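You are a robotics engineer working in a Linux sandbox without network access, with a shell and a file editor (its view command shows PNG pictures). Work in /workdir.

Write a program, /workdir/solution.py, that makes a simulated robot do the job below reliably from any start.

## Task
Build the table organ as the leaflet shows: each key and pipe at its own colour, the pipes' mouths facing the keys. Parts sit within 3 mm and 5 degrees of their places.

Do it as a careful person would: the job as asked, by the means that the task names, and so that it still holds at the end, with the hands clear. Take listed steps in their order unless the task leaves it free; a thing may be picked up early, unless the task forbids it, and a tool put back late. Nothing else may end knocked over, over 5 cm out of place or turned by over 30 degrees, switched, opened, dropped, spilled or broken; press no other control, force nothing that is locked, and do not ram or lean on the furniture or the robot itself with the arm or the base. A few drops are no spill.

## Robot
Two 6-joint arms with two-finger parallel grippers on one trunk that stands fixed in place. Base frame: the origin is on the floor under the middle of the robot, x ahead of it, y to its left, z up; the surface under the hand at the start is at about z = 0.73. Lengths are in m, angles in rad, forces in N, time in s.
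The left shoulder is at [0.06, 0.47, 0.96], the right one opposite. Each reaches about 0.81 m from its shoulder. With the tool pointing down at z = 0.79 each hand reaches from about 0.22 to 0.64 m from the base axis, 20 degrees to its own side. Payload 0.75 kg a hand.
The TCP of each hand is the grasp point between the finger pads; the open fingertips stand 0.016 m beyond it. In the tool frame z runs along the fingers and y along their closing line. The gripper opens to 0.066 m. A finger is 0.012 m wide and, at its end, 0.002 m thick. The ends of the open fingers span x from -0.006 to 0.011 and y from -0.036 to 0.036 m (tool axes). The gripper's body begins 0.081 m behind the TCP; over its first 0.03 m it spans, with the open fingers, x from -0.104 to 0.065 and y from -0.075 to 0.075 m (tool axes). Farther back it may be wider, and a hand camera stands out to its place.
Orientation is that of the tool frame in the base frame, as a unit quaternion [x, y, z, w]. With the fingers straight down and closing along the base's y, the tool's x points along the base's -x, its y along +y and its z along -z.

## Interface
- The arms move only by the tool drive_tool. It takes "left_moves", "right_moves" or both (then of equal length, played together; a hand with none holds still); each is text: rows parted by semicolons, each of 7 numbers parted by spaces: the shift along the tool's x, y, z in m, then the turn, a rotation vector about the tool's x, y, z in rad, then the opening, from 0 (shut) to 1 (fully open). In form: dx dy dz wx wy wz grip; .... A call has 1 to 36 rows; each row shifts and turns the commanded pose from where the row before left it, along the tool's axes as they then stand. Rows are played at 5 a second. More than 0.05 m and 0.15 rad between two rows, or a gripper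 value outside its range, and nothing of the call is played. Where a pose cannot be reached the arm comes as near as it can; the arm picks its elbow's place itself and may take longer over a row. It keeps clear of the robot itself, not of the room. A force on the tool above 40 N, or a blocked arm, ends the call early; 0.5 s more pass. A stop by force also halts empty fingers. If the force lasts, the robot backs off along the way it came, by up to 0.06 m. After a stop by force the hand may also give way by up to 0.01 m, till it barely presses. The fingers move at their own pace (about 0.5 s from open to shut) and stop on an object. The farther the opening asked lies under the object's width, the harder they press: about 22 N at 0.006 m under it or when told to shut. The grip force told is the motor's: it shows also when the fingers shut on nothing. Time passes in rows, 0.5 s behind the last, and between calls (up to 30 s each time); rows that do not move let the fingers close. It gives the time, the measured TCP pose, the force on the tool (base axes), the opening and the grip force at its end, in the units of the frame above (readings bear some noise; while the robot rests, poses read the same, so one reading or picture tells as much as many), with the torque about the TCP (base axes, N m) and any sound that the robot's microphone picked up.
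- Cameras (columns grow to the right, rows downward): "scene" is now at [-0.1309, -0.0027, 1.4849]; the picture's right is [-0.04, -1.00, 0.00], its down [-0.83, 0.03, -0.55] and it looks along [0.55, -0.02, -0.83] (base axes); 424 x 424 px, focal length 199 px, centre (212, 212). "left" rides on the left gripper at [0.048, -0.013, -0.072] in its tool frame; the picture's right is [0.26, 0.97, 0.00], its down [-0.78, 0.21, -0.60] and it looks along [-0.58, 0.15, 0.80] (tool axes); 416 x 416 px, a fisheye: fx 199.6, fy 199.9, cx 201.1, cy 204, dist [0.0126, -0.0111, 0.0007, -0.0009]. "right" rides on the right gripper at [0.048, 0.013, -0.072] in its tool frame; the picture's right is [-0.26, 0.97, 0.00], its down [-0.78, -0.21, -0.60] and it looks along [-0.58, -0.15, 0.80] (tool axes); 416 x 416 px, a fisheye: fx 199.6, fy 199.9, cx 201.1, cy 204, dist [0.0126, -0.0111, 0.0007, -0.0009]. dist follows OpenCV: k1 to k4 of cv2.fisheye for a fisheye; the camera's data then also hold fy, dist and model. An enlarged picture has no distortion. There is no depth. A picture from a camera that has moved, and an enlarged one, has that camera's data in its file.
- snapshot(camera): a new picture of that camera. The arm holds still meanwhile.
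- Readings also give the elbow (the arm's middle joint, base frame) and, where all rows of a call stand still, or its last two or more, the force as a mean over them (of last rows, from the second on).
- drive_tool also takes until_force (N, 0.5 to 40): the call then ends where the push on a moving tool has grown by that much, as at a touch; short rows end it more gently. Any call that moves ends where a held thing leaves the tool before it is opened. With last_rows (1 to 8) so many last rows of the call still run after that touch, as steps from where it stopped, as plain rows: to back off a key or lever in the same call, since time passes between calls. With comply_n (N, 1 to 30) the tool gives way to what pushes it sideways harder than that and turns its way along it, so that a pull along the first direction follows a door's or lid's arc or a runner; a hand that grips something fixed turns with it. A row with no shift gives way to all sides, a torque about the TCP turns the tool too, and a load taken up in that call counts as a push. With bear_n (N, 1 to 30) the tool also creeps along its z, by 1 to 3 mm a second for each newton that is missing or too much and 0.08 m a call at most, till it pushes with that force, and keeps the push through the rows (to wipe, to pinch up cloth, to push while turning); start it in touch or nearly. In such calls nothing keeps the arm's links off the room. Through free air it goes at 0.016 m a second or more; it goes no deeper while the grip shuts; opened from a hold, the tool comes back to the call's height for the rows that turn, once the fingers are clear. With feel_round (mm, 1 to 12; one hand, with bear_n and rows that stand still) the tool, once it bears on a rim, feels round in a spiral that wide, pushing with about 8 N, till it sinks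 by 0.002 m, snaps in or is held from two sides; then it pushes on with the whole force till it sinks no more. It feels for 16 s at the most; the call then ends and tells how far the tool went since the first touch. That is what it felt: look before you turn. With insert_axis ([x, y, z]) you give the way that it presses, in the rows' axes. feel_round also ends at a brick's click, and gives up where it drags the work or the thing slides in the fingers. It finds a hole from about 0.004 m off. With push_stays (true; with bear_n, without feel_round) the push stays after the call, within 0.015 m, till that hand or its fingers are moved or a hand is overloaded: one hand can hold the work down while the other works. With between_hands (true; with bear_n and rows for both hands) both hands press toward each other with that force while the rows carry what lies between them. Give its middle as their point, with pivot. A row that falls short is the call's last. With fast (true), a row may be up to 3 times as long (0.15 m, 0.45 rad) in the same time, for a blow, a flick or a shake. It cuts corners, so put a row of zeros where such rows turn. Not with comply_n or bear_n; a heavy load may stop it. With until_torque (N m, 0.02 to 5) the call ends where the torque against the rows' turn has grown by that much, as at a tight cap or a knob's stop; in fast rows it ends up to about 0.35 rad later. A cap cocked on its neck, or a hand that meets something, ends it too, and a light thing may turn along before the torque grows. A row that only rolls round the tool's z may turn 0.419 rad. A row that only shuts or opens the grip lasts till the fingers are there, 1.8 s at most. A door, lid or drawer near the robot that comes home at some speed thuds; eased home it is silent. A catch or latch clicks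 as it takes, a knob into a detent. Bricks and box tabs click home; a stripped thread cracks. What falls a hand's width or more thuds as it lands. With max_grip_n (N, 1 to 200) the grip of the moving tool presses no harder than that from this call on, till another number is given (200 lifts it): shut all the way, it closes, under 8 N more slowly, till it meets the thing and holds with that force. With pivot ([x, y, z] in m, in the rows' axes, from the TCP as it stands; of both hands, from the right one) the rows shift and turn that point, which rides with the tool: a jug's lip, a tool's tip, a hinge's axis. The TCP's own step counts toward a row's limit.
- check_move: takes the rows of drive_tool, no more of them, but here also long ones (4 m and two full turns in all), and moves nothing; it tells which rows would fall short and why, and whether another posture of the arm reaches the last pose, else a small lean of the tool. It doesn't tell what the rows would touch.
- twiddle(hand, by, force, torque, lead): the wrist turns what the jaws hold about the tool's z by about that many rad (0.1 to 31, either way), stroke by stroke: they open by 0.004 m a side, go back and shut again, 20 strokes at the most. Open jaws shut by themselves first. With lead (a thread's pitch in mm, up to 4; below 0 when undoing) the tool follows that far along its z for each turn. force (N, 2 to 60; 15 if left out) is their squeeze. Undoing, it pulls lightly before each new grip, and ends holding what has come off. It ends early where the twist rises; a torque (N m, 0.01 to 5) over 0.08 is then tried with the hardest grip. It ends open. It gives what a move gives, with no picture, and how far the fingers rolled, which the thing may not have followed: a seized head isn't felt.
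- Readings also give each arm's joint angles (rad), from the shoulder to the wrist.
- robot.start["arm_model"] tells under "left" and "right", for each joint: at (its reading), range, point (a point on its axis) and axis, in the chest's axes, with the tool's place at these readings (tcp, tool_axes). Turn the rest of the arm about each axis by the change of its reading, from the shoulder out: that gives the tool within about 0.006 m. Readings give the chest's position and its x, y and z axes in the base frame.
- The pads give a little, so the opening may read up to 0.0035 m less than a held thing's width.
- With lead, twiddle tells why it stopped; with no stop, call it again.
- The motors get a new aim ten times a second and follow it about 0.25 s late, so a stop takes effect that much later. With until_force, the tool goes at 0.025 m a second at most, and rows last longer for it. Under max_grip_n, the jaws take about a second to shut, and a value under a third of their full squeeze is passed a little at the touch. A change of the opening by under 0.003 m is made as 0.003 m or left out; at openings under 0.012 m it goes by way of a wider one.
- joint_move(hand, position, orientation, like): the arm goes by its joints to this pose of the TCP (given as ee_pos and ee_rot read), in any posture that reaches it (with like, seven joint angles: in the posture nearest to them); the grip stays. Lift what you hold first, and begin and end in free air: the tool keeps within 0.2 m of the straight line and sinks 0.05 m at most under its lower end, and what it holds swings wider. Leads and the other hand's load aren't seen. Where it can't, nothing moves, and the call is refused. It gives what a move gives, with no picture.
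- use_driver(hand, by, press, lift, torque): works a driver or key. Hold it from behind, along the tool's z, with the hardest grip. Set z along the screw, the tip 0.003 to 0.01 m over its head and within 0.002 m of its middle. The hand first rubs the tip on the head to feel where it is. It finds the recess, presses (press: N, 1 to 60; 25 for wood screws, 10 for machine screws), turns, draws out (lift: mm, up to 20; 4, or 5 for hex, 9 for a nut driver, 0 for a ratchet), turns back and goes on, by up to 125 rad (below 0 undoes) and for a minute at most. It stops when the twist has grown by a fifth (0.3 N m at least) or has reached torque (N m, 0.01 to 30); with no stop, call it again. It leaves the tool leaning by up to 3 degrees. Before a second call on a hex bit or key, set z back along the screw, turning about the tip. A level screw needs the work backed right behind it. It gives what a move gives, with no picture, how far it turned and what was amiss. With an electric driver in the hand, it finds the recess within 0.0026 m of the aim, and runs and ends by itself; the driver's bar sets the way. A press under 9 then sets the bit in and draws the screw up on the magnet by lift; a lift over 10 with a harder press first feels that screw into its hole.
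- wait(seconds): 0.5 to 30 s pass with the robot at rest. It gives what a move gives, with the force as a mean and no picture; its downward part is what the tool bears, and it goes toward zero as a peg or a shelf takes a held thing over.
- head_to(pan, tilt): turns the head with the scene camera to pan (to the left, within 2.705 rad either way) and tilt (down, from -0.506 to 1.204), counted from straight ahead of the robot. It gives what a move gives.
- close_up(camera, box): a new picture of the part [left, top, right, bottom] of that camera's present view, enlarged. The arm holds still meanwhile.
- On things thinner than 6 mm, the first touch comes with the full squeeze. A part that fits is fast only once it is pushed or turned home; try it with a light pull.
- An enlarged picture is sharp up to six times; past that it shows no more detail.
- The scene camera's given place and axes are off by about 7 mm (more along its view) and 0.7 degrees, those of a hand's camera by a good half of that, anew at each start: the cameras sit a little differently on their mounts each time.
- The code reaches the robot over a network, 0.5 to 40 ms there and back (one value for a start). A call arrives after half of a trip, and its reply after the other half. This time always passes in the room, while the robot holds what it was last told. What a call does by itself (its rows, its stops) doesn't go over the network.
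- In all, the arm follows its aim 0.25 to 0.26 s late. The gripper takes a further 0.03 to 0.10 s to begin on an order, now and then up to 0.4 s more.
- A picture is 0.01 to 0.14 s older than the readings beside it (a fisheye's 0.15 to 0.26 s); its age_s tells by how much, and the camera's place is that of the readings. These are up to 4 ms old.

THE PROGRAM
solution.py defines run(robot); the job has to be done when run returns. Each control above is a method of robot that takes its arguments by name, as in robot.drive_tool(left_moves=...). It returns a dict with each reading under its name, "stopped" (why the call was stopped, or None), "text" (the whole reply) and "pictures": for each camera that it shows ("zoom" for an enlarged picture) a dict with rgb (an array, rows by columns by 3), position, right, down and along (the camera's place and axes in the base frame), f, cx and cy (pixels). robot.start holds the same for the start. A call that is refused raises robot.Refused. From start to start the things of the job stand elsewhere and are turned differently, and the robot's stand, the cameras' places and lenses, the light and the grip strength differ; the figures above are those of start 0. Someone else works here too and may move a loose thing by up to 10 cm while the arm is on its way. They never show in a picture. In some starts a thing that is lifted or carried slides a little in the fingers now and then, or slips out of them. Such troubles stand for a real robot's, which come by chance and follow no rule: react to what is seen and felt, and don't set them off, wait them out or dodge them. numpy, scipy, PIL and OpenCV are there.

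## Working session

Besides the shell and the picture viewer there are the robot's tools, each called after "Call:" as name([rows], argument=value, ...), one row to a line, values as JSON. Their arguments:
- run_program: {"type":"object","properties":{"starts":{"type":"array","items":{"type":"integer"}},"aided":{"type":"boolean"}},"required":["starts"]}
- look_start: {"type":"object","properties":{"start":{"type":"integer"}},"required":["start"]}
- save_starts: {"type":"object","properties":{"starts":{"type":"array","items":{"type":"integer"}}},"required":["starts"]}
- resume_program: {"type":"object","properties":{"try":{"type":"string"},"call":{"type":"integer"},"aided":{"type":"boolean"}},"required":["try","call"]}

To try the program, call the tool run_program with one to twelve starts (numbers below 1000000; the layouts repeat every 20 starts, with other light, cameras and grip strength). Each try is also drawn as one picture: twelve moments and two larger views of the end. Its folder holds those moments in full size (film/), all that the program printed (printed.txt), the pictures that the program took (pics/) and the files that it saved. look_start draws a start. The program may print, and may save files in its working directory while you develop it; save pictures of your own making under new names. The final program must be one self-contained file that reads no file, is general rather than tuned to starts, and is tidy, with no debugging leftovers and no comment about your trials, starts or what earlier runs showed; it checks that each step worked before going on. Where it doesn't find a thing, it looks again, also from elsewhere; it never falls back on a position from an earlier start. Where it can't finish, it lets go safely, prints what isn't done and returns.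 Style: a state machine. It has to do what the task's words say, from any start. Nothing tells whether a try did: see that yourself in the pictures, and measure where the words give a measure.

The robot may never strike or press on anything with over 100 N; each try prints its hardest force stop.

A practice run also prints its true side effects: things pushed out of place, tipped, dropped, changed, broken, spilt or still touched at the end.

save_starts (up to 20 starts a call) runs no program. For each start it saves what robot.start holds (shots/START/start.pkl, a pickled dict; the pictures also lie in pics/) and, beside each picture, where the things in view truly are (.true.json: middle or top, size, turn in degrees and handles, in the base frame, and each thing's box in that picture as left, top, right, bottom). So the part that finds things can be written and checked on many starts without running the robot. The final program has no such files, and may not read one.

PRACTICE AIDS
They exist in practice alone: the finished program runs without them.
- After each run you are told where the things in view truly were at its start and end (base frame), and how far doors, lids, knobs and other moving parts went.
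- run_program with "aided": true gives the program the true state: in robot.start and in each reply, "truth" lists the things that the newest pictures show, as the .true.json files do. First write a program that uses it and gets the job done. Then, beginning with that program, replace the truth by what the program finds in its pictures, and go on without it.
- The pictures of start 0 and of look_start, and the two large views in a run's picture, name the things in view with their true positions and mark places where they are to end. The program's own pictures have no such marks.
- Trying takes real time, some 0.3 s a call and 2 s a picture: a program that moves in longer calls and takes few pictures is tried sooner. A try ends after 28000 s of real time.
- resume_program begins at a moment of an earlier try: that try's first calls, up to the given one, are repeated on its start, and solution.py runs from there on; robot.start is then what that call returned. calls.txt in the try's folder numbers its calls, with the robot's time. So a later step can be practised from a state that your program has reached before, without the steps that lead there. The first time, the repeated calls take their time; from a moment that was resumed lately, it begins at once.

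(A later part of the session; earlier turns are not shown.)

```bash
cd /workdir && cat parts/60_planning.py
```

```text
# ---------------------------------------------------------------- planning

STAND_OFFS = (0.05, 0.08)
HOVER = 0.022
PICK_GAPS = (0.016, 0.011, 0.007)
RELEASE_GAPS = (0.014, 0.009, 0.005)
SWAP_GAP = 0.014
SWAP_COST = 1.1
BODIES_APART = 0.15
DETOUR_COST = 3.0
NO_WAY = (np.inf, None, [])
KEEP_BONUS = 0.5
UPWARD_EXITS = [(0, 0, 0.05), (-0.04, 0, 0.17)]
SIDEWAYS_EXITS = [(0.08, 0, 0.03), (-0.08, 0, 0.03), (0, 0.08, 0.03), (0, -0.08, 0.03)]
LEAST_OUTREACH = 0.09
PARKING = (0.25, 0.62, 1.12)
BEARABLE, EASY = 2.2, 1.25
PULLS = np.arange(0.02, 0.25, 0.02)
PULL_SPARE = 0.03
WALL_GAP = 0.007
CHEST_GYRATION = 0.15


def strain(q):
    """How awkward a posture is: a stretched elbow, a straight wrist, a joint near its limit."""
    tight = np.maximum(0, np.maximum(q - HIGHEST, LOWEST - q) + 0.2)
    return 5 * max(0, 0.95 - q[2]) ** 2 + 12 * max(0, 0.55 - abs(q[4])) ** 2 + 8 * (tight ** 2).sum()


def posture_for(side, poses, slack=0.0):
    """The least strained joint angles for a row of nearby poses, with their strain; or None."""
    best = None
    rows = [postures(side, poses[0])]
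    if not any(allowed(q, slack * RESERVE) for q in rows[0]):
        return None
    rows += [postures(side, T) for T in poses[1:]]
    for qs in zip(*rows):
        if all(allowed(q, slack * RESERVE) and abs(q[4]) > 0.25 - 0.1 * slack and np.abs(q - qs[0]).max() < 0.8 + slack / 2
               and outreach(q) > LEAST_OUTREACH for q in qs):
            cost = max(strain(q) for q in qs)
            if best is None or cost < best[0]:
                best = cost, qs
    return best


def backed(T, distance):
    return T @ shift(z=-distance)


class Hold:
    """An arm's grasp of a part that is at the pose T. Postures: at the part, backed off from it, and raised with it."""

    def __init__(self, arm, grasp, T, qs=(), gap=SWAP_GAP, stand_off=STAND_OFFS[0], cost=0.0):
        self.arm, self.grasp, self.T, self.qs = arm, grasp, T, qs
        self.gap, self.stand_off, self.cost = gap, stand_off, cost


def holds(arms, grasps, T, obstacles, gaps, lift, slack=0.0):
    """The ways in which the arms can hold a part at T, come and go, and raise it by lift. slack is the share of the margins given up."""
    found, keep = [], 1 - slack
    for grasp in grasps:
        tool = T @ grasp.T
        able = [arm for arm in arms if any(allowed(q, slack * RESERVE) for q in postures(arm.side, tool))]
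        fingers = finger_points(grasp.width + gaps[0])
        stand_off = able and next((d for d in STAND_OFFS if obstacles.clearance(apply(backed(tool, d), fingers), 0.01) > 0.007 * keep), 0)
        if not stand_off:
            continue
        leeways = [obstacles.clearance(apply(tool, finger_track(grasp.width + gap, stand_off)), min(gap / 2, 0.005)) for gap in gaps]
        widest = int(np.argmax(leeways))
        for arm in able if leeways[widest] > (0.4 - 2 * slack) * MM else ():
            best = posture_for(arm.side, [tool, backed(tool, stand_off), raised(tool, lift)], slack)
            room = best and min(arm_room(arm.side, q, HAND_POINTS, obstacles, 0.025) for q in best[1])
            if best and room > 0.006 * keep:
                tightness = (1 - room / 0.025) ** 2 + 2 * (1 - leeways[widest] / 0.005) ** 2 + 0.1 * widest + 10 * (stand_off - STAND_OFFS[0])
                found.append(Hold(arm, grasp, T, best[1], gaps[widest], stand_off, best[0] + tightness + grasp.cost / 2))
    return sorted(found, key=lambda h: h.cost)


def careful(found, pipes):
    """Holds, the best first. A pipe that the fingers brush stays leaning, so it costs much to come near one."""
    for hold in found:
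        fingers = np.vstack([finger_points(hold.grasp.width + gap) for gap in (0, hold.gap)])
        hold.cost += 16 * (1 - max(0, pipes.clearance(apply(hold.T @ hold.grasp.T, fingers), 0.0075)) / 0.0075) ** 2
    return sorted(found, key=lambda h: h.cost)


def room_between(given, taken):
    """The clearance of two hands on one part, also as each of them comes or goes."""
    relative = inv(given.T) @ taken.T
    closed = HAND_BODY.grown(0.012) + finger_boxes(given.width + SWAP_GAP)
    points = np.vstack([finger_points(taken.width + SWAP_GAP), HAND_POINTS])
    return min(closed.clearance(apply(T, points), 0.03) for T in (relative, backed(relative, 0.03), shift(z=0.03) @ relative))


def can_meet(given, taken):
    return np.linalg.norm(given.body - taken.body) > BODIES_APART and room_between(given, taken) > 0.014


def built(parts, chest_T):
    """The solids of parts in their places."""
    return sum((part.shape.boxes.moved(chest_T @ part.homes[0]) for part in parts), Boxes())


def lift_for(part):
    return 0.055 if part.kind == "pipe" else 0.045


def trailed(T, handle, step):
    """The pose of the chest at T after a point of it has been drawn by step over the table."""
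    for _ in range(8):
        lever = T[:3, :3] @ handle
        turn = np.cross(lever, step / 8)[2] / (lever @ lever + CHEST_GYRATION ** 2)
        T = shift(*step / 8) @ T @ flat(*handle, turn) @ shift(*-handle)
    return T


class Planner:
    """Chooses grasps, hand-overs and paths."""

    def __init__(self, scene):
        self.scene = scene
        self.rng = np.random.default_rng(1)
        self.lenses = {side: View(scene.robot.start["pictures"][side], scene.white[side]) for side in SIDES}

    def still(self, *but):
        return self.scene.obstacles(*self.scene.arms, *but)

    def pipes(self, *but):
        return sum((p.boxes() for p in self.scene.parts if p.kind == "pipe" and p not in but), Boxes())

    def picks(self, part, *but, T=None):
        T = part.T if T is None else T
        grasps = part.grasps + (part.spare if tilt_of(T) > 30 * DEG else [])
        return careful(holds(self.scene.arms, grasps, T, self.still(part, *but), PICK_GAPS, lift_for(part)), self.pipes(part, *but))

    def touches(self, pipe):
        """The ways to hold a pipe where it stands, with no need to lift it."""
        return careful(holds(self.scene.arms, pipe.grasps, pipe.T, self.still(pipe), PICK_GAPS, 0.0, slack=0.5), self.pipes(pipe))

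    def lying_in(self, room, *but):
        """The loose parts that reach into some boxes."""
        return [p for p in self.scene.loose()[1:-1] if p not in but and p.T is not None and room.clearance(apply(p.T, p.surface)) < 0.015]

    def places(self, part, arms, grasps, slack=0.0, more_pipes=Boxes()):
        obstacles = self.still(part) + more_pipes
        found = [hold for home in part.homes for hold in
                 holds(arms, grasps, self.scene.chest.T @ home, obstacles, RELEASE_GAPS, part.depth + HOVER, slack)]
        for hold in found:
            hold.cost += np.log1p((self.blur(part, hold) / MM) ** 2)
        return careful(found, self.pipes(part) + more_pipes)

    def first_pipe(self, pipes):
        """Which of some pipes to set in first: the first of the order that is easiest as a whole."""
        scene = self.scene

        @cache
        def effort(pipe, before):
            near = scene.by_distance(pipe.T[:3, 3])[0]
            places = self.places(pipe, scene.arms, pipe.square, more_pipes=built(before, scene.chest.T))
            neighbours = sum(apart(p.homes[0], pipe.homes[0])[0] < 0.04 for p in scene.parts if p in before or p.seat is not None)
            return min((hold.cost + SWAP_COST * (hold.arm is not near) for hold in places), default=100) + 1.5 * (neighbours > 1)

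        return min(permutations(pipes), key=lambda order: sum(effort(p, frozenset(order[:k])) ** 2 for k, p in enumerate(order)))[0]

    def blur(self, part, hold):
        """How badly the hand's camera can tell where the held part's feet are on the chest."""
        side, chest = hold.arm.side, self.scene.chest
        tool = inv(CAMERA_MOUNTS[side])
        held = tool @ inv(hold.grasp.T)
        base = held @ inv(raised(hold.T, part.depth)) @ chest.T
        fingers = finger_boxes(hold.grasp.width).moved(tool)
        cov = 0
        for shape, T, prior, cover in ((part.shape, held, carried(IN_HAND, inv(hold.grasp.T)), fingers),
                                       (self.scene.shape_of(chest), base, carried(HAND_ERROR, base), fingers + part.shape.boxes.moved(held))):
            line = Outline(self.lenses[side], shape, T, cover, spacing=9.0)
            J = edge_jacobian(self.lenses[side], line, T) * np.sqrt(line.weight * (line.inner != line.outer))[:, None]
            cov += carried(np.linalg.inv(J.T @ J + np.linalg.inv(prior)), inv(T) @ held)
        return max(np.sqrt(np.trace(carried(cov, shift(*foot))[:2, :2])) for foot in part.feet)

    def swap(self, part, giver, given, taker, taken):
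        """Where two arms can hold a part at once with these grasps: the giver's and the taker's Hold, or None."""
        if not can_meet(given, taken):
            return None
        middle = (given.T[:3, 3] + taken.T[:3, 3]) / 2
        inward = [np.array([0.3, 0.8 * SIDES[arm.side], -0.5]) for arm in (giver, taker)]
        facing = Rotation.align_vectors(inward + [X], [given.T[:3, 2], taken.T[:3, 2], given.T[:3, 0]], (1, 1, 0.01))[0]
        obstacles, found = self.still(part), []
        for _ in range(60):
            R = (Rotation.from_rotvec(self.rng.normal(0, (0.3, 0.7, 0.3))) * facing).as_matrix()
            T = pose(R, self.rng.uniform((0.32, -0.12, 0.93), (0.45, 0.12, 1.12)) - R @ middle)
            both = [posture_for(arm.side, [T @ g.T, backed(T @ g.T, 0.06)]) for arm, g in ((giver, given), (taker, taken))]
            if None not in both:
                found.append((both[0][0] + both[1][0] + 3 * (apply(T, middle)[2] - 0.93), T, both[0][1], both[1][1]))
        for cost, T, mine, theirs in sorted(found, key=lambda f: f[0])[:12]:
            limbs = arm_boxes(giver.side, mine[0], given.width).only(slice(-2, None)) + HAND_BODY.grown(-0.005).moved(T @ given.T)
            if (obstacles.clearance(apply(T, part.surface)) > 0.035
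                    and all(arm_room(giver.side, q, HAND_POINTS, obstacles, 0.04) > 0.035 for q in mine)
                    and all(arm_room(taker.side, q, HAND_POINTS, obstacles + limbs, 0.04) > 0.035 for q in theirs)):
                cost += 1 - room_between(given, taken) / 0.03 + taken.cost / 2
                return Hold(giver, given, T, mine, cost=cost / 2), Hold(taker, taken, T, theirs)
        return None

    def swap_toward(self, part, starts, ends):
        """The cheapest way from a start to an end on the other arm: its cost, the start and the hand-over; or None."""
        pairs = [(a.cost + b.cost, a, b) for a in starts for b in ends if a.arm is not b.arm]
        best = None
        for cost, a, b in sorted(pairs, key=lambda pair: pair[0]):
            if best and cost + SWAP_COST > best[0] - 0.5:
                break
            meeting = self.swap(part, a.arm, a.grasp, b.arm, b.grasp)
            if meeting and (best is None or cost + SWAP_COST + meeting[0].cost < best[0]):
                best = cost + SWAP_COST + meeting[0].cost, a, meeting
        return best

    def round_trip(self, part, start, ends):
        """Like swap_toward, by way of the other hand, for the ends on the same arm as the start."""
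        arm, helper = start.arm, self.scene.other(start.arm)
        ends, grasps = [end for end in ends if end.arm is arm][:12], part.square + (part.spare if part.kind == "pipe" else [])
        vias = [Hold(helper, grasp, part.T, cost=grasp.cost / 4) for grasp in grasps if can_meet(start.grasp, grasp)]
        for _ in range(4):
            back = self.swap_toward(part, vias, ends)
            if not back:
                break
            meeting = self.swap(part, arm, start.grasp, helper, back[1].grasp)
            if meeting:
                return start.cost + back[0] + meeting[0].cost + SWAP_COST, start, meeting
            vias.remove(back[1])
        return None

    def cheapest(self, part, starts, ends, best):
        """The cost, the start and the first hand-over of a way to one of the ends that beats the best one so far; else that one."""
        if ends and best[0] > starts[0].cost + ends[0].cost + SWAP_COST:
            best = min(best, self.swap_toward(part, starts, ends) or NO_WAY, key=lambda way: way[0])
        if ends and best[0] > starts[0].cost + ends[0].cost + 2 * SWAP_COST + 1:
            best = min(best, self.round_trip(part, starts[0], ends) or NO_WAY, key=lambda way: way[0])
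        return best

    def best_start(self, part, picks, places):
        """The square pick from which a part gets to one of the places most easily, or None."""
        square = [pick for pick in picks if not pick.grasp.leans]
        direct = [(a.cost + b.cost, a, [b]) for a in square for b in places if a.arm is b.arm and a.grasp is b.grasp]
        return self.cheapest(part, square, places, min(direct + [NO_WAY], key=lambda way: way[0]))[1] if square else None

    def first_hold(self, part, picks):
        """How to pick a part up. If no good grasp leads to its place, it is taken as it comes, to be laid down anew."""
        places = self.places(part, self.scene.arms, part.square)
        if not places:
            raise Trouble(f"no hand can reach the place of the {part.name}")
        easiest = next((pick for pick in picks if not pick.grasp.leans), None)
        if not easiest or easiest.cost > picks[0].cost + 2 * SWAP_COST:
            return picks[0]
        start = self.best_start(part, picks, places)
        return start if start and start.cost < easiest.cost + DETOUR_COST else easiest

    def next_holds(self, arm):
        """For a held part: its Hold at its place, or the two Holds of a hand-over (perhaps the first of two), or none."""
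        part = arm.part
        now = Hold(arm, Grasp(arm.grasp, arm.width, arm.planned.cost), part.T)
        direct = [(hold.cost - KEEP_BONUS, now, [hold]) for hold in self.places(part, [arm], [now.grasp], slack=0.5)]
        best = (direct + [NO_WAY])[0]
        return (best if best[0] < SWAP_COST else self.cheapest(part, [now], self.places(part, self.scene.arms, part.square), best))[2]

    def free_spots(self, arm, part, grasp, keep_clear):
        """Holds that set a part down between level fingers, as near to a way of resting as the grasp allows."""
        obstacles = self.still(part) + keep_clear
        others, eye = obstacles.only(slice(1, None)), inv(self.scene.head.T)
        cover, line = self.scene.solids(part, *self.scene.arms).moved(eye), part.squared(grasp.T)[:3, 1]
        ways = [(part.falls, lean) for lean in (0, 25, 50)] if part.kind == "pipe" else [(part.rests, 0), (part.falls, 0)]
        for rests, lean in ways:
            found = []
            for _ in range(8000):
                if len(found) == 40:
                    break
                yaw, spin = self.rng.uniform(-np.pi, np.pi, 2)
                R = Rz(yaw) @ Rx(lean * DEG) @ Rz(spin) @ rests[self.rng.integers(len(rests))].T[:3, :3]
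                low, high = part.extent(pose(R))
                T = pose(R, (*self.rng.uniform(*self.scene.table - (low[:2], high[:2])), TABLE - low[2]))
                points = apply(T, part.surface)
                if abs(R[2] @ line) < 0.3 and others.clearance(points) > 0.015 and cover.hide(apply(eye, points)).mean() < 0.1:
                    found += holds([arm], [grasp], T, obstacles, PICK_GAPS[:1], lift_for(part))
            if found:
                return sorted(found, key=lambda h: h.cost + apart(h.T, part.T)[0] - 30 * others.clearance(apply(h.T, part.surface)))
        return []

    def resting_place(self, arm, keep_clear):
        """A Hold that sets the held part down: if possible so that it leaves room for others, and can be taken on from there."""
        part = arm.part
        spots = self.free_spots(arm, part, Grasp(arm.grasp, arm.width), keep_clear)
        if not spots:
            raise Trouble(f"there is no room to put the {part.name} down")
        for other in self.lying_in(keep_clear):
            wanted = [apply(spot.T, other.surface) for pick in self.picks(other, part)[:2]
                      for spot in self.free_spots(pick.arm, other, pick.grasp.square, keep_clear)]
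            left = [sum(part.shape.boxes.moved(spot.T).clearance(points) > 0.02 for points in wanted) for spot in spots]
            spots = [spot for spot, count in zip(spots, left) if count >= max(left) / 2]
        places = self.places(part, self.scene.arms, part.square)
        hopeful = (spot for spot in spots[:20] if places and self.best_start(part, self.picks(part, T=spot.T), places))
        return next(hopeful, spots[0])

    def aside_hold(self, part, keep_clear):
        """How to pick a part up so that it can be set down elsewhere."""
        picks = self.picks(part)
        options = [(pick.cost + spot.cost + 10 * tilt_of(spot.T), pick)
                   for arm in self.scene.arms for pick in [p for p in picks if p.arm is arm][:3]
                   for spot in self.free_spots(arm, part, pick.grasp.square, keep_clear)[:1]]
        if not options:
            raise Trouble(f"the {part.name} can't be moved out of the way")
        return min(options, key=lambda option: option[0])[1]

    def within_reach(self, chest_T, effort):
        """Whether, with the chest at chest_T, no part still to come costs more than effort. Worked out by taking the organ apart."""
        scene, rest = self.scene, list(self.scene.parts)
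        fixed = self.still(scene.chest, *rest) + scene.chest.shape.boxes.moved(chest_T)

        def easy(part):
            others = [p for p in rest if p is not part]
            around = fixed + built(others, chest_T) + self.pipes(*rest)
            pipes = built([p for p in others if p.kind == "pipe"], chest_T)
            return any(hold.cost < effort for home in part.homes for grasp in part.square for hold in
                       careful(holds(scene.arms, [grasp], chest_T @ home, around, RELEASE_GAPS, part.depth + HOVER), pipes))

        while rest:
            last = next((p for p in rest[::-1] if p.step == rest[-1].step and (p.seat is not None or easy(p))), None)
            if not last:
                return False
            rest.remove(last)
        return True

    def wall_holds(self, arms, grasps, T):
        sunk = self.scene.chest.shape.boxes.moved(raised(T, -0.012))
        return holds(arms, grasps, T, self.still(*self.scene.loose()[:-1]) + sunk, (WALL_GAP,), 0.0)

    def pulls(self, distance, starts):
        """The best ways to draw the chest nearer by a distance and a little more: the cost, both Holds and its pose at that distance."""
        chest, options = self.scene.chest, []
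        fixed, rim = self.still(chest, *self.scene.parts), chest.surface[np.abs(chest.surface[:, 2] + 0.02) < 0.015]
        for start, swing in product(starts, (0, -20, 20)):
            handle, line = apply(start.grasp.T, FINGERTIP), Rz(swing * DEG) @ -X
            goal = trailed(chest.T, handle, (distance + PULL_SPARE) * line)
            points = apply(goal, rim)
            if points[:, 0].min() > DECK_SHADOW and fixed.clearance(points) > 0.012:
                options += [(start.cost + end.cost + abs(swing) / 40, start, end, trailed(chest.T, handle, distance * line))
                            for end in self.wall_holds([start.arm], [start.grasp], goal) if np.abs(end.qs[0] - start.qs[0]).max() < 1.3]
        return sorted(options, key=lambda option: option[0])[:12]

    def pull(self):
        """The chest's Holds at both ends of a pull, or None if none is needed.

        It is the shortest pull that makes all places bearable, else the one that brings them nearest.
        If they are bearable already, it is a short pull that makes them easy.
        """
        chest, nearest = self.scene.chest, []
        if self.within_reach(chest.T, EASY):
            return None
        bearable, starts = self.within_reach(chest.T, BEARABLE), self.wall_holds(self.scene.arms, wall_grasps(), chest.T)
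        for distance in PULLS[:3] if bearable else PULLS:
            for cost, start, end, T in self.pulls(distance, starts):
                if self.within_reach(T, EASY if bearable else BEARABLE):
                    return start, end
                nearest.append((apply(T, chest.surface)[:, 0].max() + 0.02 * cost + 0.1 * distance, start, end))
        return min(nearest, key=lambda way: way[0])[1:] if nearest and not bearable else None

    def route(self, arm, goal, widening=0.12):
        """Joint angles by which an arm and its load get to goal with a berth that widens away from both ends."""
        obstacles, points, start = self.scene.obstacles(arm, arm.part), arm.points(), arm.q
        ends = [(q, arm_room(arm.side, q, points, obstacles, 0.04)) for q in (start, goal)]
        least_outreach = min(LEAST_OUTREACH, outreach(start)) - 0.01
        lever = np.linalg.norm(points + HAND * Z, axis=1).max()
        sweep = np.array([0.4 + lever, 0.4 + lever, FOREARM + lever, lever, lever, np.linalg.norm(points[:, :2], axis=1).max()])

        def length(path):
            return (np.abs(np.diff(path, axis=0)) @ sweep).sum()

        def spare(q):
            needed = min(0.03, *(min(room, 0.6 * room) + widening * length([q, end]) - 1e-4 for end, room in ends))
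            return min(arm_room(arm.side, q, points, obstacles, 0.055) - needed, outreach(q) - least_outreach)

        def free(a, b):
            if any(spare(a + t * (b - a)) < 0 for t in (1, 0.5, 0.25, 0.75)):
                return False
            t = 0.0
            while t < 1 and (room := spare(a + t * (b - a))) >= 0:
                t += (room + 0.008) / (length([a, b]) + 1e-6)
            return t >= 1

        def exits(q):
            T, chest = tool_at(arm.side, q), self.scene.chest.T
            steps = UPWARD_EXITS + [Rz(0 if chest is None else yaw_of(chest)) @ step for step in SIDEWAYS_EXITS]
            poses = [backed(T, 0.07), raised(backed(T, 0.05), 0.08)] + [shift(*step) @ T for step in steps]
            vias = [v for P in poses for v in postures(arm.side, P) if allowed(v, RESERVE / 2) and np.abs(v - q).max() < 1.2]
            return [[]] + [[v] for v in vias if abs(v[4]) > STRAIGHT_WRIST and free(q, v)]

        if ends[1][1] < -0.004:
            raise Trouble(f"something is where the {arm.side} arm is to go")
        if free(start, goal):
            return [goal]
        outs, ins = [[start] + e for e in exits(start)], [e + [goal] for e in exits(goal)]
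        for a, b in sorted(((a, b) for a in outs for b in ins), key=lambda p: length(p[0] + p[1])):
            if free(a[-1], b[0]):
                return a[1:] + b
        for attempt in range(150):
            via = start + self.rng.uniform(0.1, 0.9, 6) * (goal - start) + self.rng.normal(0, 0.15 + attempt / 200, 6)
            via = partway(start, np.clip(via - (0, 0.3, 0, 0, 0, 0), LOWEST + (0, 0, 0.5, 0, 0, 0), HIGHEST), 1)
            a = next((a for a in outs[::-1] if free(a[-1], via)), None)
            b = a and next((b for b in ins[::-1] if free(via, b[0])), None)
            if b:
                return a[1:] + [via] + b
        if widening > 0.01:
            return self.route(arm, goal, widening / 4)
        raise Trouble(f"the {arm.side} arm finds no free way")

    def viewpoint(self, arm, target, tilt, distance, roll=0, swing=0):
        """A free posture from which a hand's camera sees a point beside the fingers, or None."""
        heading = np.arctan2(*(target - shoulder_of(arm.side))[1::-1]) + swing * DEG
        obstacles = self.scene.obstacles(arm)
        for more_tilt, farther in ((0, 0), (12, 0), (0, 0.05), (12, 0.05), (24, 0.05), (12, 0.11), (24, 0.11), (36, 0.11)):
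            R = Rz(heading) @ Ry(-(tilt + more_tilt) * DEG) @ DOWN @ Rz(roll * DEG)
            eye = target - (distance + farther) * R @ (-0.3, 0, 0.95)
            best = posture_for(arm.side, [pose(R, eye - R @ arm.mount[:3, 3])])
            if best and arm_room(arm.side, best[1][0], arm.points(), obstacles, 0.05) > 0.045:
                return best[1][0]
        return None

    def lookout(self, part):
        """The arm and the posture from which a hand's camera best faces a part's front, wherever that may be; or None."""
        poses = [part.T @ turn for turn, support in zip(part.twins, part.support) if support >= part.support[0]]
        solids, options = self.scene.solids(part, *self.scene.arms), []
        for arm, tilt, swing in product(self.scene.arms, (-55, 10, 35, 55), (0, -45, 45, -90, 90)):
            q = self.viewpoint(arm, apply(part.T, part.surface.mean(0)), tilt, 0.2, swing=swing)
            if q is not None:
                eye = inv(tool_at(arm.side, q) @ arm.mount)
                facing = max(part.front.facing(eye @ T, solids.moved(eye)).mean() for T in poses)
                options.append((min(facing, 0.7) - 0.1 * strain(q), arm, q))
        return max(options, key=lambda option: option[0])[1:] if options else None

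    def calibration_postures(self, arm):
        """Postures from which a hand's camera sees much of the chest, each unlike the ones before it."""
        chest, view, found = self.scene.chest, copy(self.lenses[arm.side]), []
        for x, tilt, roll, swing in product((-0.09, 0, 0.09), (10, 35), (0, 75, 150, -80), (-30, 0, 30)):
            q = self.viewpoint(arm, apply(chest.T, x * X), tilt, 0.19, roll, swing)
            if q is not None:
                view.T = tool_at(arm.side, q) @ arm.mount
                found.append((q, self.scene.showing(view, chest) * np.exp(-2 * strain(q))))
        chosen = []
        while found and len(chosen) < 8:
            novelty = [min((np.linalg.norm((q - c) * (2, 2, 2, 1, 1.5, 0.35)) for c in chosen), default=1) for q, _ in found]
            chosen.append(found.pop(np.argmax(np.multiply(novelty, [worth for _, worth in found])))[0])
        return chosen
```

```bash
cd /workdir && sed -n 1,45p tmp/m18.txt | cut -c1-260; grep -n "slip" mock.py | head
```

```text
18:3 FAIL ['yellow key'] calls 1613 189s swaps 11 aside 2 ['moved red key', 'pull [-104.  -19.]', 'slip key rail', 'pull [-110.   -0.]', 'pull [-104.  -19.]', 'slip yellow key', 'slip yellow key'] {"the key rail isn't in the hand as it should be.": 1, "the red
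   ## 15 moved red key
   ## 64 pull [-104.  -19.]
Setback: the key rail isn't in the hand as it should be.
   ## 87 slip key rail
      lies at [0.381 0.364 0.746] in chest [ 0.128 -0.386 -0.05 ] axes [[-0.5, -0.8, 0.0], [0.0, -0.0, -1.0], [0.8, -0.5, 0.0]]
Setback: the left arm was stopped: left the tool.
   ## 93 pull [-110.   -0.]
   ## 123 aside
   ## 126 pull [-104.  -19.]
[153] red key: right tip[ 0. 10.  5.] z[ 0.  0. -1.] q[0.2 0.9 1.1 0.  1.1 1.9] gap16 cost0.05
  next 
Setback: the red key can't be taken to its place as it is held.
   ## 181 aside
[188] red key: right tip[ 0. 10.  5.] z[ 0.  0. -1.] q[0.2 0.9 1.2 0.  1.  1. ] gap16 cost0.05
  next right tip[-0. 10.  5.] z[-0. -0. -1.] q[0.7 0.5 1.4 0.7 1.3 2.2] gap14 cost0.35 | left tip[  0. -32.   9.] z[ 0.   0.9 -0.4] q[0.7 0.7 1.1 0.8 1.3 2.2] gap14 cost0.00
  next left tip[  0. -32.   9.] z[-0.   0.9 -0.4] q[ 1.1  0.5  1.4  2.1 -0.6 -0.2] gap14 cost0.14 | right tip[ 0. 32.  8.] z[ 0.  -0.7 -0.7] q[ 0.4  0.8  1.8  2.2  1.4 -0.6] gap14 cost0.00
  next right tip[ 0. 32.  8.] z[ 0.  -0.7 -0.7] q[0.5 1.  1.  0.8 0.9 1.7] gap9 cost0.60
[284] orange key: right tip[ 0. 32.  7.] z[ 0.  -0.4 -0.9] q[0.1 0.4 2.3 0.3 0.8 0.3] gap16 cost0.16
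  next right tip[-0. 32.  7.] z[-0.  -0.4 -0.9] q[0.7 1.  0.9 0.4 1.  2.1] gap9 cost0.45
[326] yellow key: right tip[ 0. 32.  7.] z[ 0.  -0.4 -0.9] q[-0.3  0.8  1.5  0.1  1.3  0.3] gap16 cost0.16
   ## 338 slip yellow key
      lies at [ 0.406 -0.491  0.74 ] in chest [-0.007  0.458 -0.056] axes [[-0.0, -0.0, 1.0], [0.7, -0.7, 0.0], [0.7, 0.7, 0.0]]
Setback: the right arm was stopped: left the tool.
  examined yellow key [ 0.8 -0.8 -0.8 -0.8]
[359] yellow key: right tip[-3. 32.  7.] z[-0.9 -0.4  0. ] q[-0.3  0.7  1.6  0.2  1.2  0.4] gap16 cost0.06
  next right tip[-3. 32.  7.] z[-0.9 -0.4 -0. ] q[0.9 0.4 1.5 0.7 0.8 0.8] gap14 cost0.32 | left tip[ 0. 10.  7.] z[ 0.   0.4 -0.9] q[ 0.8  0.2  2.   1.4  0.6 -0.7] gap14 cost0.00
  next left tip[-0. 10.  7.] z[ 0.   0.4 -0.9] q[ 0.7  1.   0.8  0.4  1.1 -1. ] gap9 cost0.66
   ## 408 slip yellow key
      lies at [0.532 0.076 0.736] in chest [-0.1   -0.116 -0.06 ] axes [[-0.4, 0.9, -0.0], [0.9, 0.4, 0.0], [0.0, -0.0, -1.0]]
Setback: the left arm was stopped: left the tool.
  examined yellow key [ 0.    0.   -0.8  -2.08]
Setback: no hand can reach the yellow key.
  examined yellow key [ 0.   0.  -0.8 -4. ]
Setback: no hand can reach the yellow key.
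  examined yellow key [ 0.          0.         -0.8        -2.29333333]
Setback: no hand can reach the yellow key.
  examined yellow key [ 0.   0.  -0.8 -4. ]
Setback: no hand can reach the yellow key.
  examined yellow key [ 0.   0.  -0.8 -4. ]
Setback: no hand can reach the yellow key.
  examined yellow key [ 0.   0.  -0.8 -4. ]
Setback: no hand can reach the yellow key.
[649] green key: right tip[ 0. 10.  6.] z[ 0.  -0.2 -1. ] q[0.5 0.4 2.4 0.4 0.5 0.9] gap16 cost0.07
  next right tip[ 0. 10.  5.] z[ 0.  -0.2 -1. ] q[0.8 0.9 0.9 0.1 1.1 2.4] gap9 cost0.40
1:# kinematic stand-in for the robot: python mock.py [-v] [slip=p] [move=p] layout[:seed]...
5:OPT=dict(slip=0.,move=0.,lean=.1,jam=.05)
44:    def slip(s,a):
46:        if h and h[0].name!='chest' and not all(s.held.values()) and h[0].T[2,3]>.77 and s.rng.random()<OPT['slip'] and sum('slip' in e for e in s.events)<3:
47:            s.held[a]=None; s.w[a]=0.; s.scatter(h[0],apply(h[0].T,h[0].surface).mean(0)[:2],.025); s.ev('slip '+h[0].name); print('      lies at',apply(h[0].T,h[0].surface).mean(0).round(3),'in chest',apply(inv(s.W.chest.T)@h[0].T,h[0].surface).mean(0).round(3),'axes',h[0].T[:3,:3].T.round(1).tolist()); return 'left the tool'
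56:        return s.reply(s.slip(hand))
64:        return s.reply(s.slip(a) if len(rows)>2 else None)
```

```bash
cd /workdir && cat parts/20_parts.py parts/25_things.py
```

```text
# ---------------------------------------------------------------- the parts

PIXEL_ORIGIN = 0.5
FISHEYE_RIM = 1.02
LENS_ROOM = 0.014
HAND_SHADOW = ((0.06, 0.115), (0.85, 0.0))
EDGE_STEP = 1.0 * MM
EDGE_NOISE = 0.5
EDGE_RUN = 45

# Colour in percent of the table's white; its range in the two colour ratios, in shade and in glare.
VIVID = (0.13, 0.18, 0.55, 0.25)
PAINTS = {
    "red": ((85, 29, 27), VIVID), "orange": ((103, 57, 24), VIVID), "yellow": ((99, 86, 26), VIVID),
    "green": ((38, 74, 34), VIVID), "teal": ((22, 66, 68), (0.2, 0.16, 0.55, 0.25)),
    "blue": ((26, 43, 83), VIVID), "purple": ((55, 34, 75), VIVID), "pink": ((100, 62, 80), VIVID),
    "ivory": ((108, 106, 102), (0.07, 0.1, 0.55, 0.25)),
    "teak": ((66, 42, 30), (0.14, 0.18, 0.45, 0.3)),
    "pine": ((90, 76, 51), (0.08, 0.12, 0.5, 0.3)),
    "oak": ((68, 53, 37), (0.07, 0.1, 0.35, 0.2)),
    "grey": ((85, 85, 85), (0.06, 0.1, 0.4, 0.12)),
    "black": ((22, 22, 23), (0.2, 0.18, 1.0, 0.5)),
    "hole": ((24, 13, 7), (0.5, 0.6, 1.5, 0.6)),
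    "dark": ((22, 21, 20), (1.5, 1.5, 1.5, 0.6)),
    "bore": ((48, 39, 23), (0.15, 0.25, 0.9, 0.35)),
}
PAINT = {name: i for i, name in enumerate(PAINTS)}
BLACK = PAINT["black"]
COLOURS = list(PAINTS)[:8]


class Shape:
    """A part's solid boxes and its edges, each with the two faces that meet in it. Built in mm."""

    def __init__(self):
        self.rows, self.boxes = [], Boxes()

    def edge(self, a, b, faces, smooth=False):
        """faces: for each side its normal, its direction away from the edge, and its paint."""
        a, b = np.array(a) * MM, np.array(b) * MM
        length = np.linalg.norm(b - a)
        for rank, s in enumerate(np.arange(1.2 * MM, length - 1.1 * MM, EDGE_STEP)):
            self.rows.append((a + (b - a) * s / length, (b - a) / length, rank, faces, smooth))

    def solid(self, lo, hi):
        self.boxes += Boxes.of((np.array(lo) * MM, np.array(hi) * MM))

    def block(self, lo, hi, paint, omit=(), **face_paints):
        """A box with its edges; omit names faces (as "+z") whose edges don't show."""
        self.solid(lo, hi)
        ends = np.array([lo, hi], float)
        for k in range(3):
            i, j = (k + 1) % 3, (k + 2) % 3
            for si, sj in ((0, 0), (0, 1), (1, 0), (1, 1)):
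                names = ["-+"[si] + "xyz"[i], "-+"[sj] + "xyz"[j]]
                if set(names) & set(omit):
                    continue
                a, b = ends.copy()
                a[i] = b[i] = ends[si, i]
                a[j] = b[j] = ends[sj, j]
                ni, nj = np.eye(3)[i] * (2 * si - 1), np.eye(3)[j] * (2 * sj - 1)
                paints = [face_paints.get(FACE_NAMES[n], paint) for n in names]
                self.edge(a, b, ((ni, -nj, paints[0]), (nj, -ni, paints[1])))

    def seam(self, a, b, normal, toward, paint, other):
        """The border between two paints on one face; paint lies toward the given direction."""
        self.edge(a, b, ((normal, toward, paint), (normal, -toward, other)))

    def patch(self, centre, u, v, paint, ground):
        """A rectangle with the half sides u and v on a face whose normal is u x v."""
        centre, u, v = np.array([centre, u, v], float)
        normal = np.cross(u, v) / np.linalg.norm(np.cross(u, v))
        for out, side in ((u, v), (-u, v), (v, u), (-v, u)):
            self.seam(centre + out - side, centre + out + side, normal, -out / np.linalg.norm(out), paint, ground)

    def ring(self, centre, diameter, paint, ground, through=False):
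        """A round hole in an upper face. What shows through an open one is unknown."""
        count = max(12, int(np.pi * diameter * MM / EDGE_STEP))
        for rank in range(count):
            out = Rz(2 * np.pi * rank / count) @ X
            inside = (-Z, -out, paint) if through else (Z, -out, paint)
            point = (np.array(centre) + out * diameter / 2) * MM
            self.rows.append((point, np.cross(Z, out), rank, ((Z, out, ground), inside), False))

    def rod(self, diameter, bottom, top, paint):
        """A round rod along z, which shows only by its outline."""
        for a in np.arange(12) * 30 * DEG:
            out, n1, n2 = (Rz(a + d) @ X for d in (0, -15 * DEG, 15 * DEG))
            faces = ((n1, np.cross(n1, Z), paint), (n2, np.cross(Z, n2), paint))
            self.edge(out * diameter / 2 + bottom * Z, out * diameter / 2 + top * Z, faces, smooth=True)

    def done(self):
        self.points, self.tangents, self.ranks, self.smooth = (np.array([r[k] for r in self.rows]) for k in (0, 1, 2, 4))
        self.normals, self.inward = (np.array([[f[k] for f in r[3]] for r in self.rows]) for k in range(2))
        self.paints = np.array([[PAINT[f[2]] for f in r[3]] for r in self.rows])
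        return self

    def joined(self, other, T, edges):
        """This shape with the solids, and perhaps the edges, of another one at T."""
        both = copy(self)
        both.boxes = self.boxes + other.boxes.moved(T)
        if edges:
            added = {"points": apply(T, other.points), "ranks": other.ranks, "smooth": other.smooth, "paints": other.paints}
            added.update({name: getattr(other, name) @ T[:3, :3].T for name in ("tangents", "normals", "inward")})
            for name, values in added.items():
                setattr(both, name, np.concatenate([getattr(self, name), values]))
        return both


FACE_NAMES = {"-x": "left", "+x": "right", "-y": "front", "+y": "back", "-z": "under", "+z": "top"}
NOTE_X = (np.arange(8) - 3.5) * 36
SEMITONES = np.array([0, 2, 4, 5, 7, 9, 11, 12])
PIPE_HEIGHTS = 54 + 156 * 2 ** (-SEMITONES / 12)
PIPE_WIDTHS = 26 - 0.8 * np.arange(8)
CHEST_HEIGHT = 66
LIP_HEIGHT = 56 * MM
KEY_Y, RAIL_Y, RACK_Y, SLOT_X = -40, -8, 56, 158
STAND_HOLES = np.array(list(product((-87, -29, 29, 87), (-36.5, 36.5), (6,)))) * MM
ORGAN = np.array([(x, y, z) for x in (-175, 175) for y in (-85, 85) for z in (-CHEST_HEIGHT, 205)]) * MM


def chest_shape():
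    """The origin is the middle of the top; the keys lie toward -y and red toward -x."""
    s = Shape()
    s.block((-175, -85, -10), (175, 85, 0), "teak", omit=("-z",))
    s.block((-174.4, -84.5, -32), (174.4, 84.5, -10), "teak", omit=("-z", "+z"))
    s.block((-174.4, -84, -64), (174.4, 84, -54), "teak", omit=("+z",))
    s.solid((-170, -80, -54), (170, 80, -32))
    for x, colour in zip(NOTE_X, COLOURS):
        s.ring((x, RACK_Y, 0), 10.4, "hole", "teak")
        for side in (-1, 1):
            s.seam((x + 13.15 * side, -84.7, -31), (x + 13.15 * side, -84.7, -15), -Y, -side * X, colour, "teak")
    for x in (-SLOT_X, SLOT_X):
        for y in (RAIL_Y, RACK_Y):
            s.patch((x, y, 0), 6.4 * X, 16.4 * Y, "hole", "teak")
    return s.done()


def stand_shape():
    s = Shape()
    s.block((-115, -62, 0), (115, 62, 38), "oak")
    return s.done()


def key_shape(colour):
    """The origin is the middle of the underside; the ivory lies toward -y."""
    s = Shape()
    s.block((-10, -44, 0), (10, 44, 14), colour, omit=("+z",))
    s.block((-10, -44.8, 14), (10, -10, 16), "ivory", omit=("-z", "+y"), left=colour, right=colour, front=colour)
    s.seam((-10, -10, 16), (10, -10, 16), Z, -Y, "ivory", colour)
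    for side in (-1, 1):
        s.edge((10 * side, -10, 14), (10 * side, 44, 14), ((Z, -side * X, colour), (side * X, -Z, colour)))
    s.edge((-10, 44, 14), (10, 44, 14), ((Z, -Y, colour), (Y, -Z, colour)))
    for y in (2, 32):
        s.ring((0, y, 14), 5.7, "dark", colour)
    return s.done()


def bridge_shape(paint, legs, height, hole=0, rounding=0.0):
    """The rail or the rack: a bar along x on two feet. The origin lies midway between their soles."""
    s = Shape()
    s.block(np.array([-164, -16, legs]) + rounding, np.array([164, 16, height]) - rounding, paint)
    for x in (-SLOT_X, SLOT_X):
        s.block((x - 6, -16, 0.5), (x + 6, 16, legs), "teak", omit=("+z",))
    for x in NOTE_X if hole else ():
        s.ring((x, 0, height), hole, paint, paint, through=True)
    return s.done()


def pipe_shape(colour, width, height):
    """The origin is the tip of the foot; the mouth faces -y."""
    s, w = Shape(), width / 2
    s.block((-w, -w, 46), (w, w, height), "pine")
    s.block((-w + 0.3, -w - 3, 47), (w - 0.3, -w, 65), colour, omit=("+y",))
    s.patch((0, 0, height), (w - 3) * X, (w - 3) * Y, "bore", "pine")
    for z, toward in ((height - 18, Z), (height - 4, -Z)):
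        s.seam((-w, -w, z), (w, -w, z), -Y, toward, colour, "pine")
    s.rod(14.8, 18, 46, "teak")
    s.rod(10, 1.5, 10.5, "teak")
    s.solid((-3.4, -3.4, 0), (3.4, 3.4, 18))
    s.solid((-5, -5, 18), (5, 5, 46))
    return s.done()


def finger_outline(opening):
    """The fingers' straight edges that their own camera sees, in the tool frame."""
    s, facing = Shape(), np.array([0.6, 0, -0.8])
    for side in (-1, 1):
        tip, corner, root, outer, flank = (
            np.array([(8.75, 0, 16.2), (-0.95, 0, 16.2), (-24.13, 6.47, -48), (8.6, 2.85, 16.2), (14.94, 15.19, -14)])
            + Y * opening / MM / 2) * (1, side, 1)
        for a, b, inward in ((tip, corner, side * Y), (corner, root, side * Y), (outer, flank, -side * Y - Z)):
            s.edge(a, b, ((facing, inward, "black"), (-facing, inward, "black")))
    return s.done()
SURE = 0.3
LEANS = (-12, 12, -24, 24)


class Grasp:
    """A tool pose in a part's frame, the part's width between the fingers, and how awkward the hold is.

    A grasp that leans off the part's faces holds it askew, somewhere between itself and the grasp square.
    """

    def __init__(self, T, width, cost=0.0):
        self.T, self.width, self.cost, self.square = T, width, cost, self
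        self.body = apply(T, -0.1 * Z)

    @property
    def leans(self):
        return self.square is not self


def grasps_on(spots, axis, width, approach, tilts, leans=()):
    """Grasps that close along an axis, or lean off it, with the fingertips as deep as the spots (mm, with a cost)."""
    found = []
    for (spot, cost), tilt, closing in product(spots, tilts, (axis, -axis)):
        for lean in (0, *leans):
            turn = Rotation.from_rotvec(np.cross(axis, approach) * lean * DEG) * Rotation.from_rotvec(axis * tilt * DEG)
            y, z = turn.apply([closing, approach])
            R = np.column_stack([np.cross(y, z), y, z])
            corner = 5.2 * abs(np.sin(tilt * DEG)) + 0.3 * width * abs(np.sin(lean * DEG))
            T = pose(R, (spot - corner * approach) * MM - R @ FINGERTIP)
            found.append(Grasp(T, width * MM, cost + (tilt / 70) ** 2 + abs(lean) / 8))
            if lean:
                found[-1].square = found[-2].square
    return found


class Rest:
    """A way to rest, and the patch of paint (at mark, in mm) by which the thing is then found."""

    def __init__(self, R, height, paint, mark, axis=None, length=0):
        self.T, self.paint, self.mark = pose(R, Z * height * MM), paint, np.array(mark) * MM
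        self.axis, self.length = axis, length * MM


class Front:
    """The face that tells a part from its look-alike turns: points on it (mm) have a paint where other faces are plain."""

    def __init__(self, points, normal, paint, plain):
        self.points, self.normal, self.paint, self.plain = np.array(list(points)) * MM, normal, PAINT[paint], PAINT[plain]

    def facing(self, T, cover):
        """How squarely a camera sees each point, with the part at T in its frame."""
        rays = apply(T, self.points)
        return -rays @ T[:3, :3] @ self.normal / np.linalg.norm(rays, axis=1) * ~cover.hide(rays)

    def support(self, view, T, cover):
        """From 1 where a picture shows the paint at all the points, to -1 where it shows them plain."""
        rays = apply(T, self.points)
        uv, gloom = view.project(rays), np.interp(np.linalg.norm(rays, axis=1), *HAND_SHADOW)
        painted, plain = (likeness(view.sample(view.tones, uv[None])[0], paint, gloom=gloom) for paint in (self.paint, self.plain))
        support = np.mean((painted - plain) * (self.facing(T, cover) > 0.25) * view.covers(uv))
        return support if abs(support) > SURE / 2 else 0.0


class Thing:
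    """Something on the table. T is its pose in the base frame, or None while that isn't known.

    rests are the ways in which it is laid out, falls those in which it may land. Once it has been lost
    from sight after being handled, it may lie in any of its look-alike turns, the twins, and support
    tells how much speaks for each. not_at are the poses at which it seemed to be, but couldn't be taken.
    """

    def __init__(self, name, shape, rests, falls=()):
        self.name, self.shape, self.rests, self.falls = name, shape, rests, list(falls)
        self.surface = shape.boxes.surface(0.015)
        self.long = np.ptp(self.surface[:, 0]) > 0.3
        self.T, self.handled, self.twins, self.support, self.not_at = None, False, [np.eye(4)], np.ones(1), []

    @property
    def unsure(self):
        return len(self.twins) > 1 and self.support[0] < SURE

    def boxes(self):
        return Boxes() if self.T is None else self.shape.boxes.moved(self.T)

    def extent(self, T):
        points = apply(T, self.surface)
        return np.array([points.min(0), points.max(0)])


class Part(Thing):
    """A thing with a home (in the chest's frame), which its feet enter straight down over depth.

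    seat is its pose on the chest once it is built in. spare grasps serve when it has fallen over.
    core is a point midway between each pair of faces that the fingers may grip.
    """

    def __init__(self, kind, name, shape, rests, falls, home, depth, feet, grasps, spare, core, front, turns=()):
        super().__init__(name, shape, rests, falls)
        self.core, self.front = np.array(core) * MM, front
        self.twins += [pose(R, self.core - R @ self.core) for R in turns]
        self.kind, self.depth, self.feet, self.grasps, self.spare = kind, depth * MM, np.array(feet) * MM, grasps, spare
        self.square = [g for g in grasps if not g.leans]
        self.homes = [flat(*np.array(home) * MM, yaw) for yaw in ((0, np.pi) if kind == "bridge" else (0,))]
        self.seat, self.step = None, 0

    def home_near(self, D):
        return min(self.homes, key=lambda home: apart(home, D)[1])

    def locks(self, other):
        """Whether this part, once seated, keeps the hands from lifting another out."""
        return self.name == "key rail" and other.kind == "key" or self.kind == "pipe" and other.kind == "bridge"

    def squared(self, T):
        """The tool pose T on this part as the flat pads make it: square to two faces, with the part in their middle."""
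        line, tip = max((X, Y, Z, -X, -Y, -Z), key=lambda axis: axis @ T[:3, 1]), apply(T, FINGERTIP)
        R = Rotation.align_vectors([line], [T[:3, 1]])[0].as_matrix() @ T[:3, :3]
        return pose(R, tip + line * (line @ (self.core - tip)) - R @ FINGERTIP)


def make_chest():
    return Thing("chest", chest_shape(), [Rest(np.eye(3), CHEST_HEIGHT, "teak", (0, 0, -8), X, 360)])


def wall_grasps():
    """Grasps of the chest by the wall between a slot and the end beside it."""
    spots = [((side * (SLOT_X + 11.7), y, -7), 0) for side in (-1, 1) for y in (RAIL_Y, RACK_Y)]
    return grasps_on(spots, X, 10.6, -Z, (0, -15, 15, -30, 30))


def make_stand():
    return Thing("pipe stand", stand_shape(), [Rest(np.eye(3), 0, "oak", (0, 0, 30), X, 230)])


def camera_height(grasp):
    return apply(grasp.T, CAMERA_MOUNTS["left"][:3, 3] * (1, 0, 1))[2]


def make_key(i):
    """From a grasp that holds the hand's camera low, little but the key's end is seen."""
    colour, tilts, along = COLOURS[i], (0, -12, 12, -24, 24, -34, 34, -44, 44), (-32, -14, 10, 32)
    grasps = grasps_on([((0, y, 4.5), abs(y) / 200) for y in along], X, 20, -Z, tilts, LEANS)
    for end in (-1, 1):
        grasps += grasps_on([((0, 32 * end, 4.5), 0.2)], X, 20, -Z, (-54 * end, -64 * end))
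    for grasp in grasps:
        grasp.cost += max(0, 2 - camera_height(grasp) / 0.03) ** 2
    grasps = [grasp for grasp in grasps if camera_height(grasp.square) > 0.028]
    spare = grasps_on([((0, y, 11), 0) for y in along], X, 20, Z, tilts[:7])
    for side in (-1, 1):
        spare += grasps_on([((-5 * side, y, 7), 0) for y in (-28, 10, 32)], Z, 15, -side * X, tilts[:7])
    rests = [Rest(np.eye(3), 0, colour, (0, y, 11), Y, length) for y, length in ((17, 55), (8, 80))]
    falls = [Rest(Ry(side * 90 * DEG), 10, colour, (-6 * side, 0, 7), Y, 88) for side in (-1, 1)]
    falls.append(Rest(Ry(np.pi), 15.5, colour, (0, 0, 3), Y, 88))
    front = Front(product((-5, 0, 5), range(-38, -15, 5), [16]), Z, "ivory", colour)
    return Part("key", colour + " key", key_shape(colour), rests, falls, (NOTE_X[i], KEY_Y, 0), 12,
                [(0, 2, 0), (0, 32, 0)], grasps, spare, (0, 0, 7.3), front, (Rx(np.pi), Ry(np.pi), Rz(np.pi)))


def make_bridge(name, paint, legs, height, y, **finish):
    tilts, along = (0, -15, 15, -30, 30, -42, 42, -52, 52), (0, -36, 36, -72, 72)
    grasps = grasps_on([((x, 0, legs - 4), (x / 80) ** 2) for x in along], Y, 32, -Z, tilts, LEANS)
    spare = grasps_on([((x, 0, height - 2.5), (x / 80) ** 2) for x in along], Y, 32, Z, tilts[:5])
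    for side in (-1, 1):
        spots = [((x, -4 * side, (legs + height) / 2), (x / 80) ** 2) for x in along]
        spare += grasps_on(spots, Z, height - legs, -side * Y, tilts[:5])
    rests = [Rest(np.eye(3), 0, paint, (0, 0, height - 2), X, 328)]
    falls = [Rest(Rx(side * 90 * DEG), 16, paint, (0, 6 * side, height - 4), X, 328) for side in (-1, 1)]
    falls.append(Rest(Rx(np.pi), height, paint, (0, 0, legs + 2), X, 304))
    front = Front(product(range(-144, 145, 36), [0], [height]), Z, paint, paint)
    return Part("bridge", name, bridge_shape(paint, legs, height, **finish), rests, falls, (0, y, -10), 10,
                [-SLOT_X * X, SLOT_X * X], grasps, spare, (0, 0, (legs + height) / 2), front)


def make_pipe(i):
    colour, width, height = COLOURS[i], PIPE_WIDTHS[i], PIPE_HEIGHTS[i]
    tilts = (0, -20, 20, -35, 35, -50, 50, -65, 65, -80, 80)
    spots = [((0, 0, height - d), d / 200) for d in (20, 40, 62)]
    grasps = grasps_on(spots, X, width, -Z, tilts) + grasps_on(spots, Y, width, -Z, tilts)
    for side in (-1, 1):
        shallow = [((0, -4.5 * side, height - d), 0.3) for d in (20, 40)]
        grasps += grasps_on(shallow, X, width, -Z, side * np.array([50, 65, 80]))
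    spare = []
    for axis, approach in ((X, Y), (X, -Y), (Y, X), (Y, -X)):
        spots = [(z * Z + (width / 2 - 6) * approach, 0) for z in (75, height / 2 + 23, height - 20)]
        spare += grasps_on(spots, axis, width, approach, tilts[:5])
    rests = [Rest(np.eye(3), 6, colour, (0, -width / 2, height - 11), None, width)]
    falls = [Rest(Rx(90 * DEG) @ Rz(k * 90 * DEG), width / 2, "pine", (0, 0, height / 2 + 23), Z, height - 46) for k in range(4)]
    front = Front(product((-4, 0, 4), [-width / 2], (53, 59, height - 13, height - 9)), -Y, colour, "pine")
    return Part("pipe", colour + " pipe", pipe_shape(colour, width, height), rests, falls, (NOTE_X[i], RACK_Y, -10), 40,
                [(0, 0, 0), (0, 0, 30)], grasps, spare, (0, 0, 0), front, [Rz(k * 90 * DEG) for k in (1, 2, 3)])


def make_parts():
    """All parts, in the leaflet's order and numbered by its steps."""
    rail = make_bridge("key rail", "black", 27, 37, RAIL_Y, rounding=0.45)
    rack = make_bridge("pipe rack", "pine", 32, 40, RACK_Y, hole=15.8)
    keys, pipes = [make_key(i) for i in range(8)], [make_pipe(i) for i in range(8)]
    steps = keys[:4], keys[4:], [rail], [rack], pipes[:4], pipes[4:]
    for number, step in enumerate(steps):
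        for part in step:
            part.step = number
    return sum(steps, [])
```

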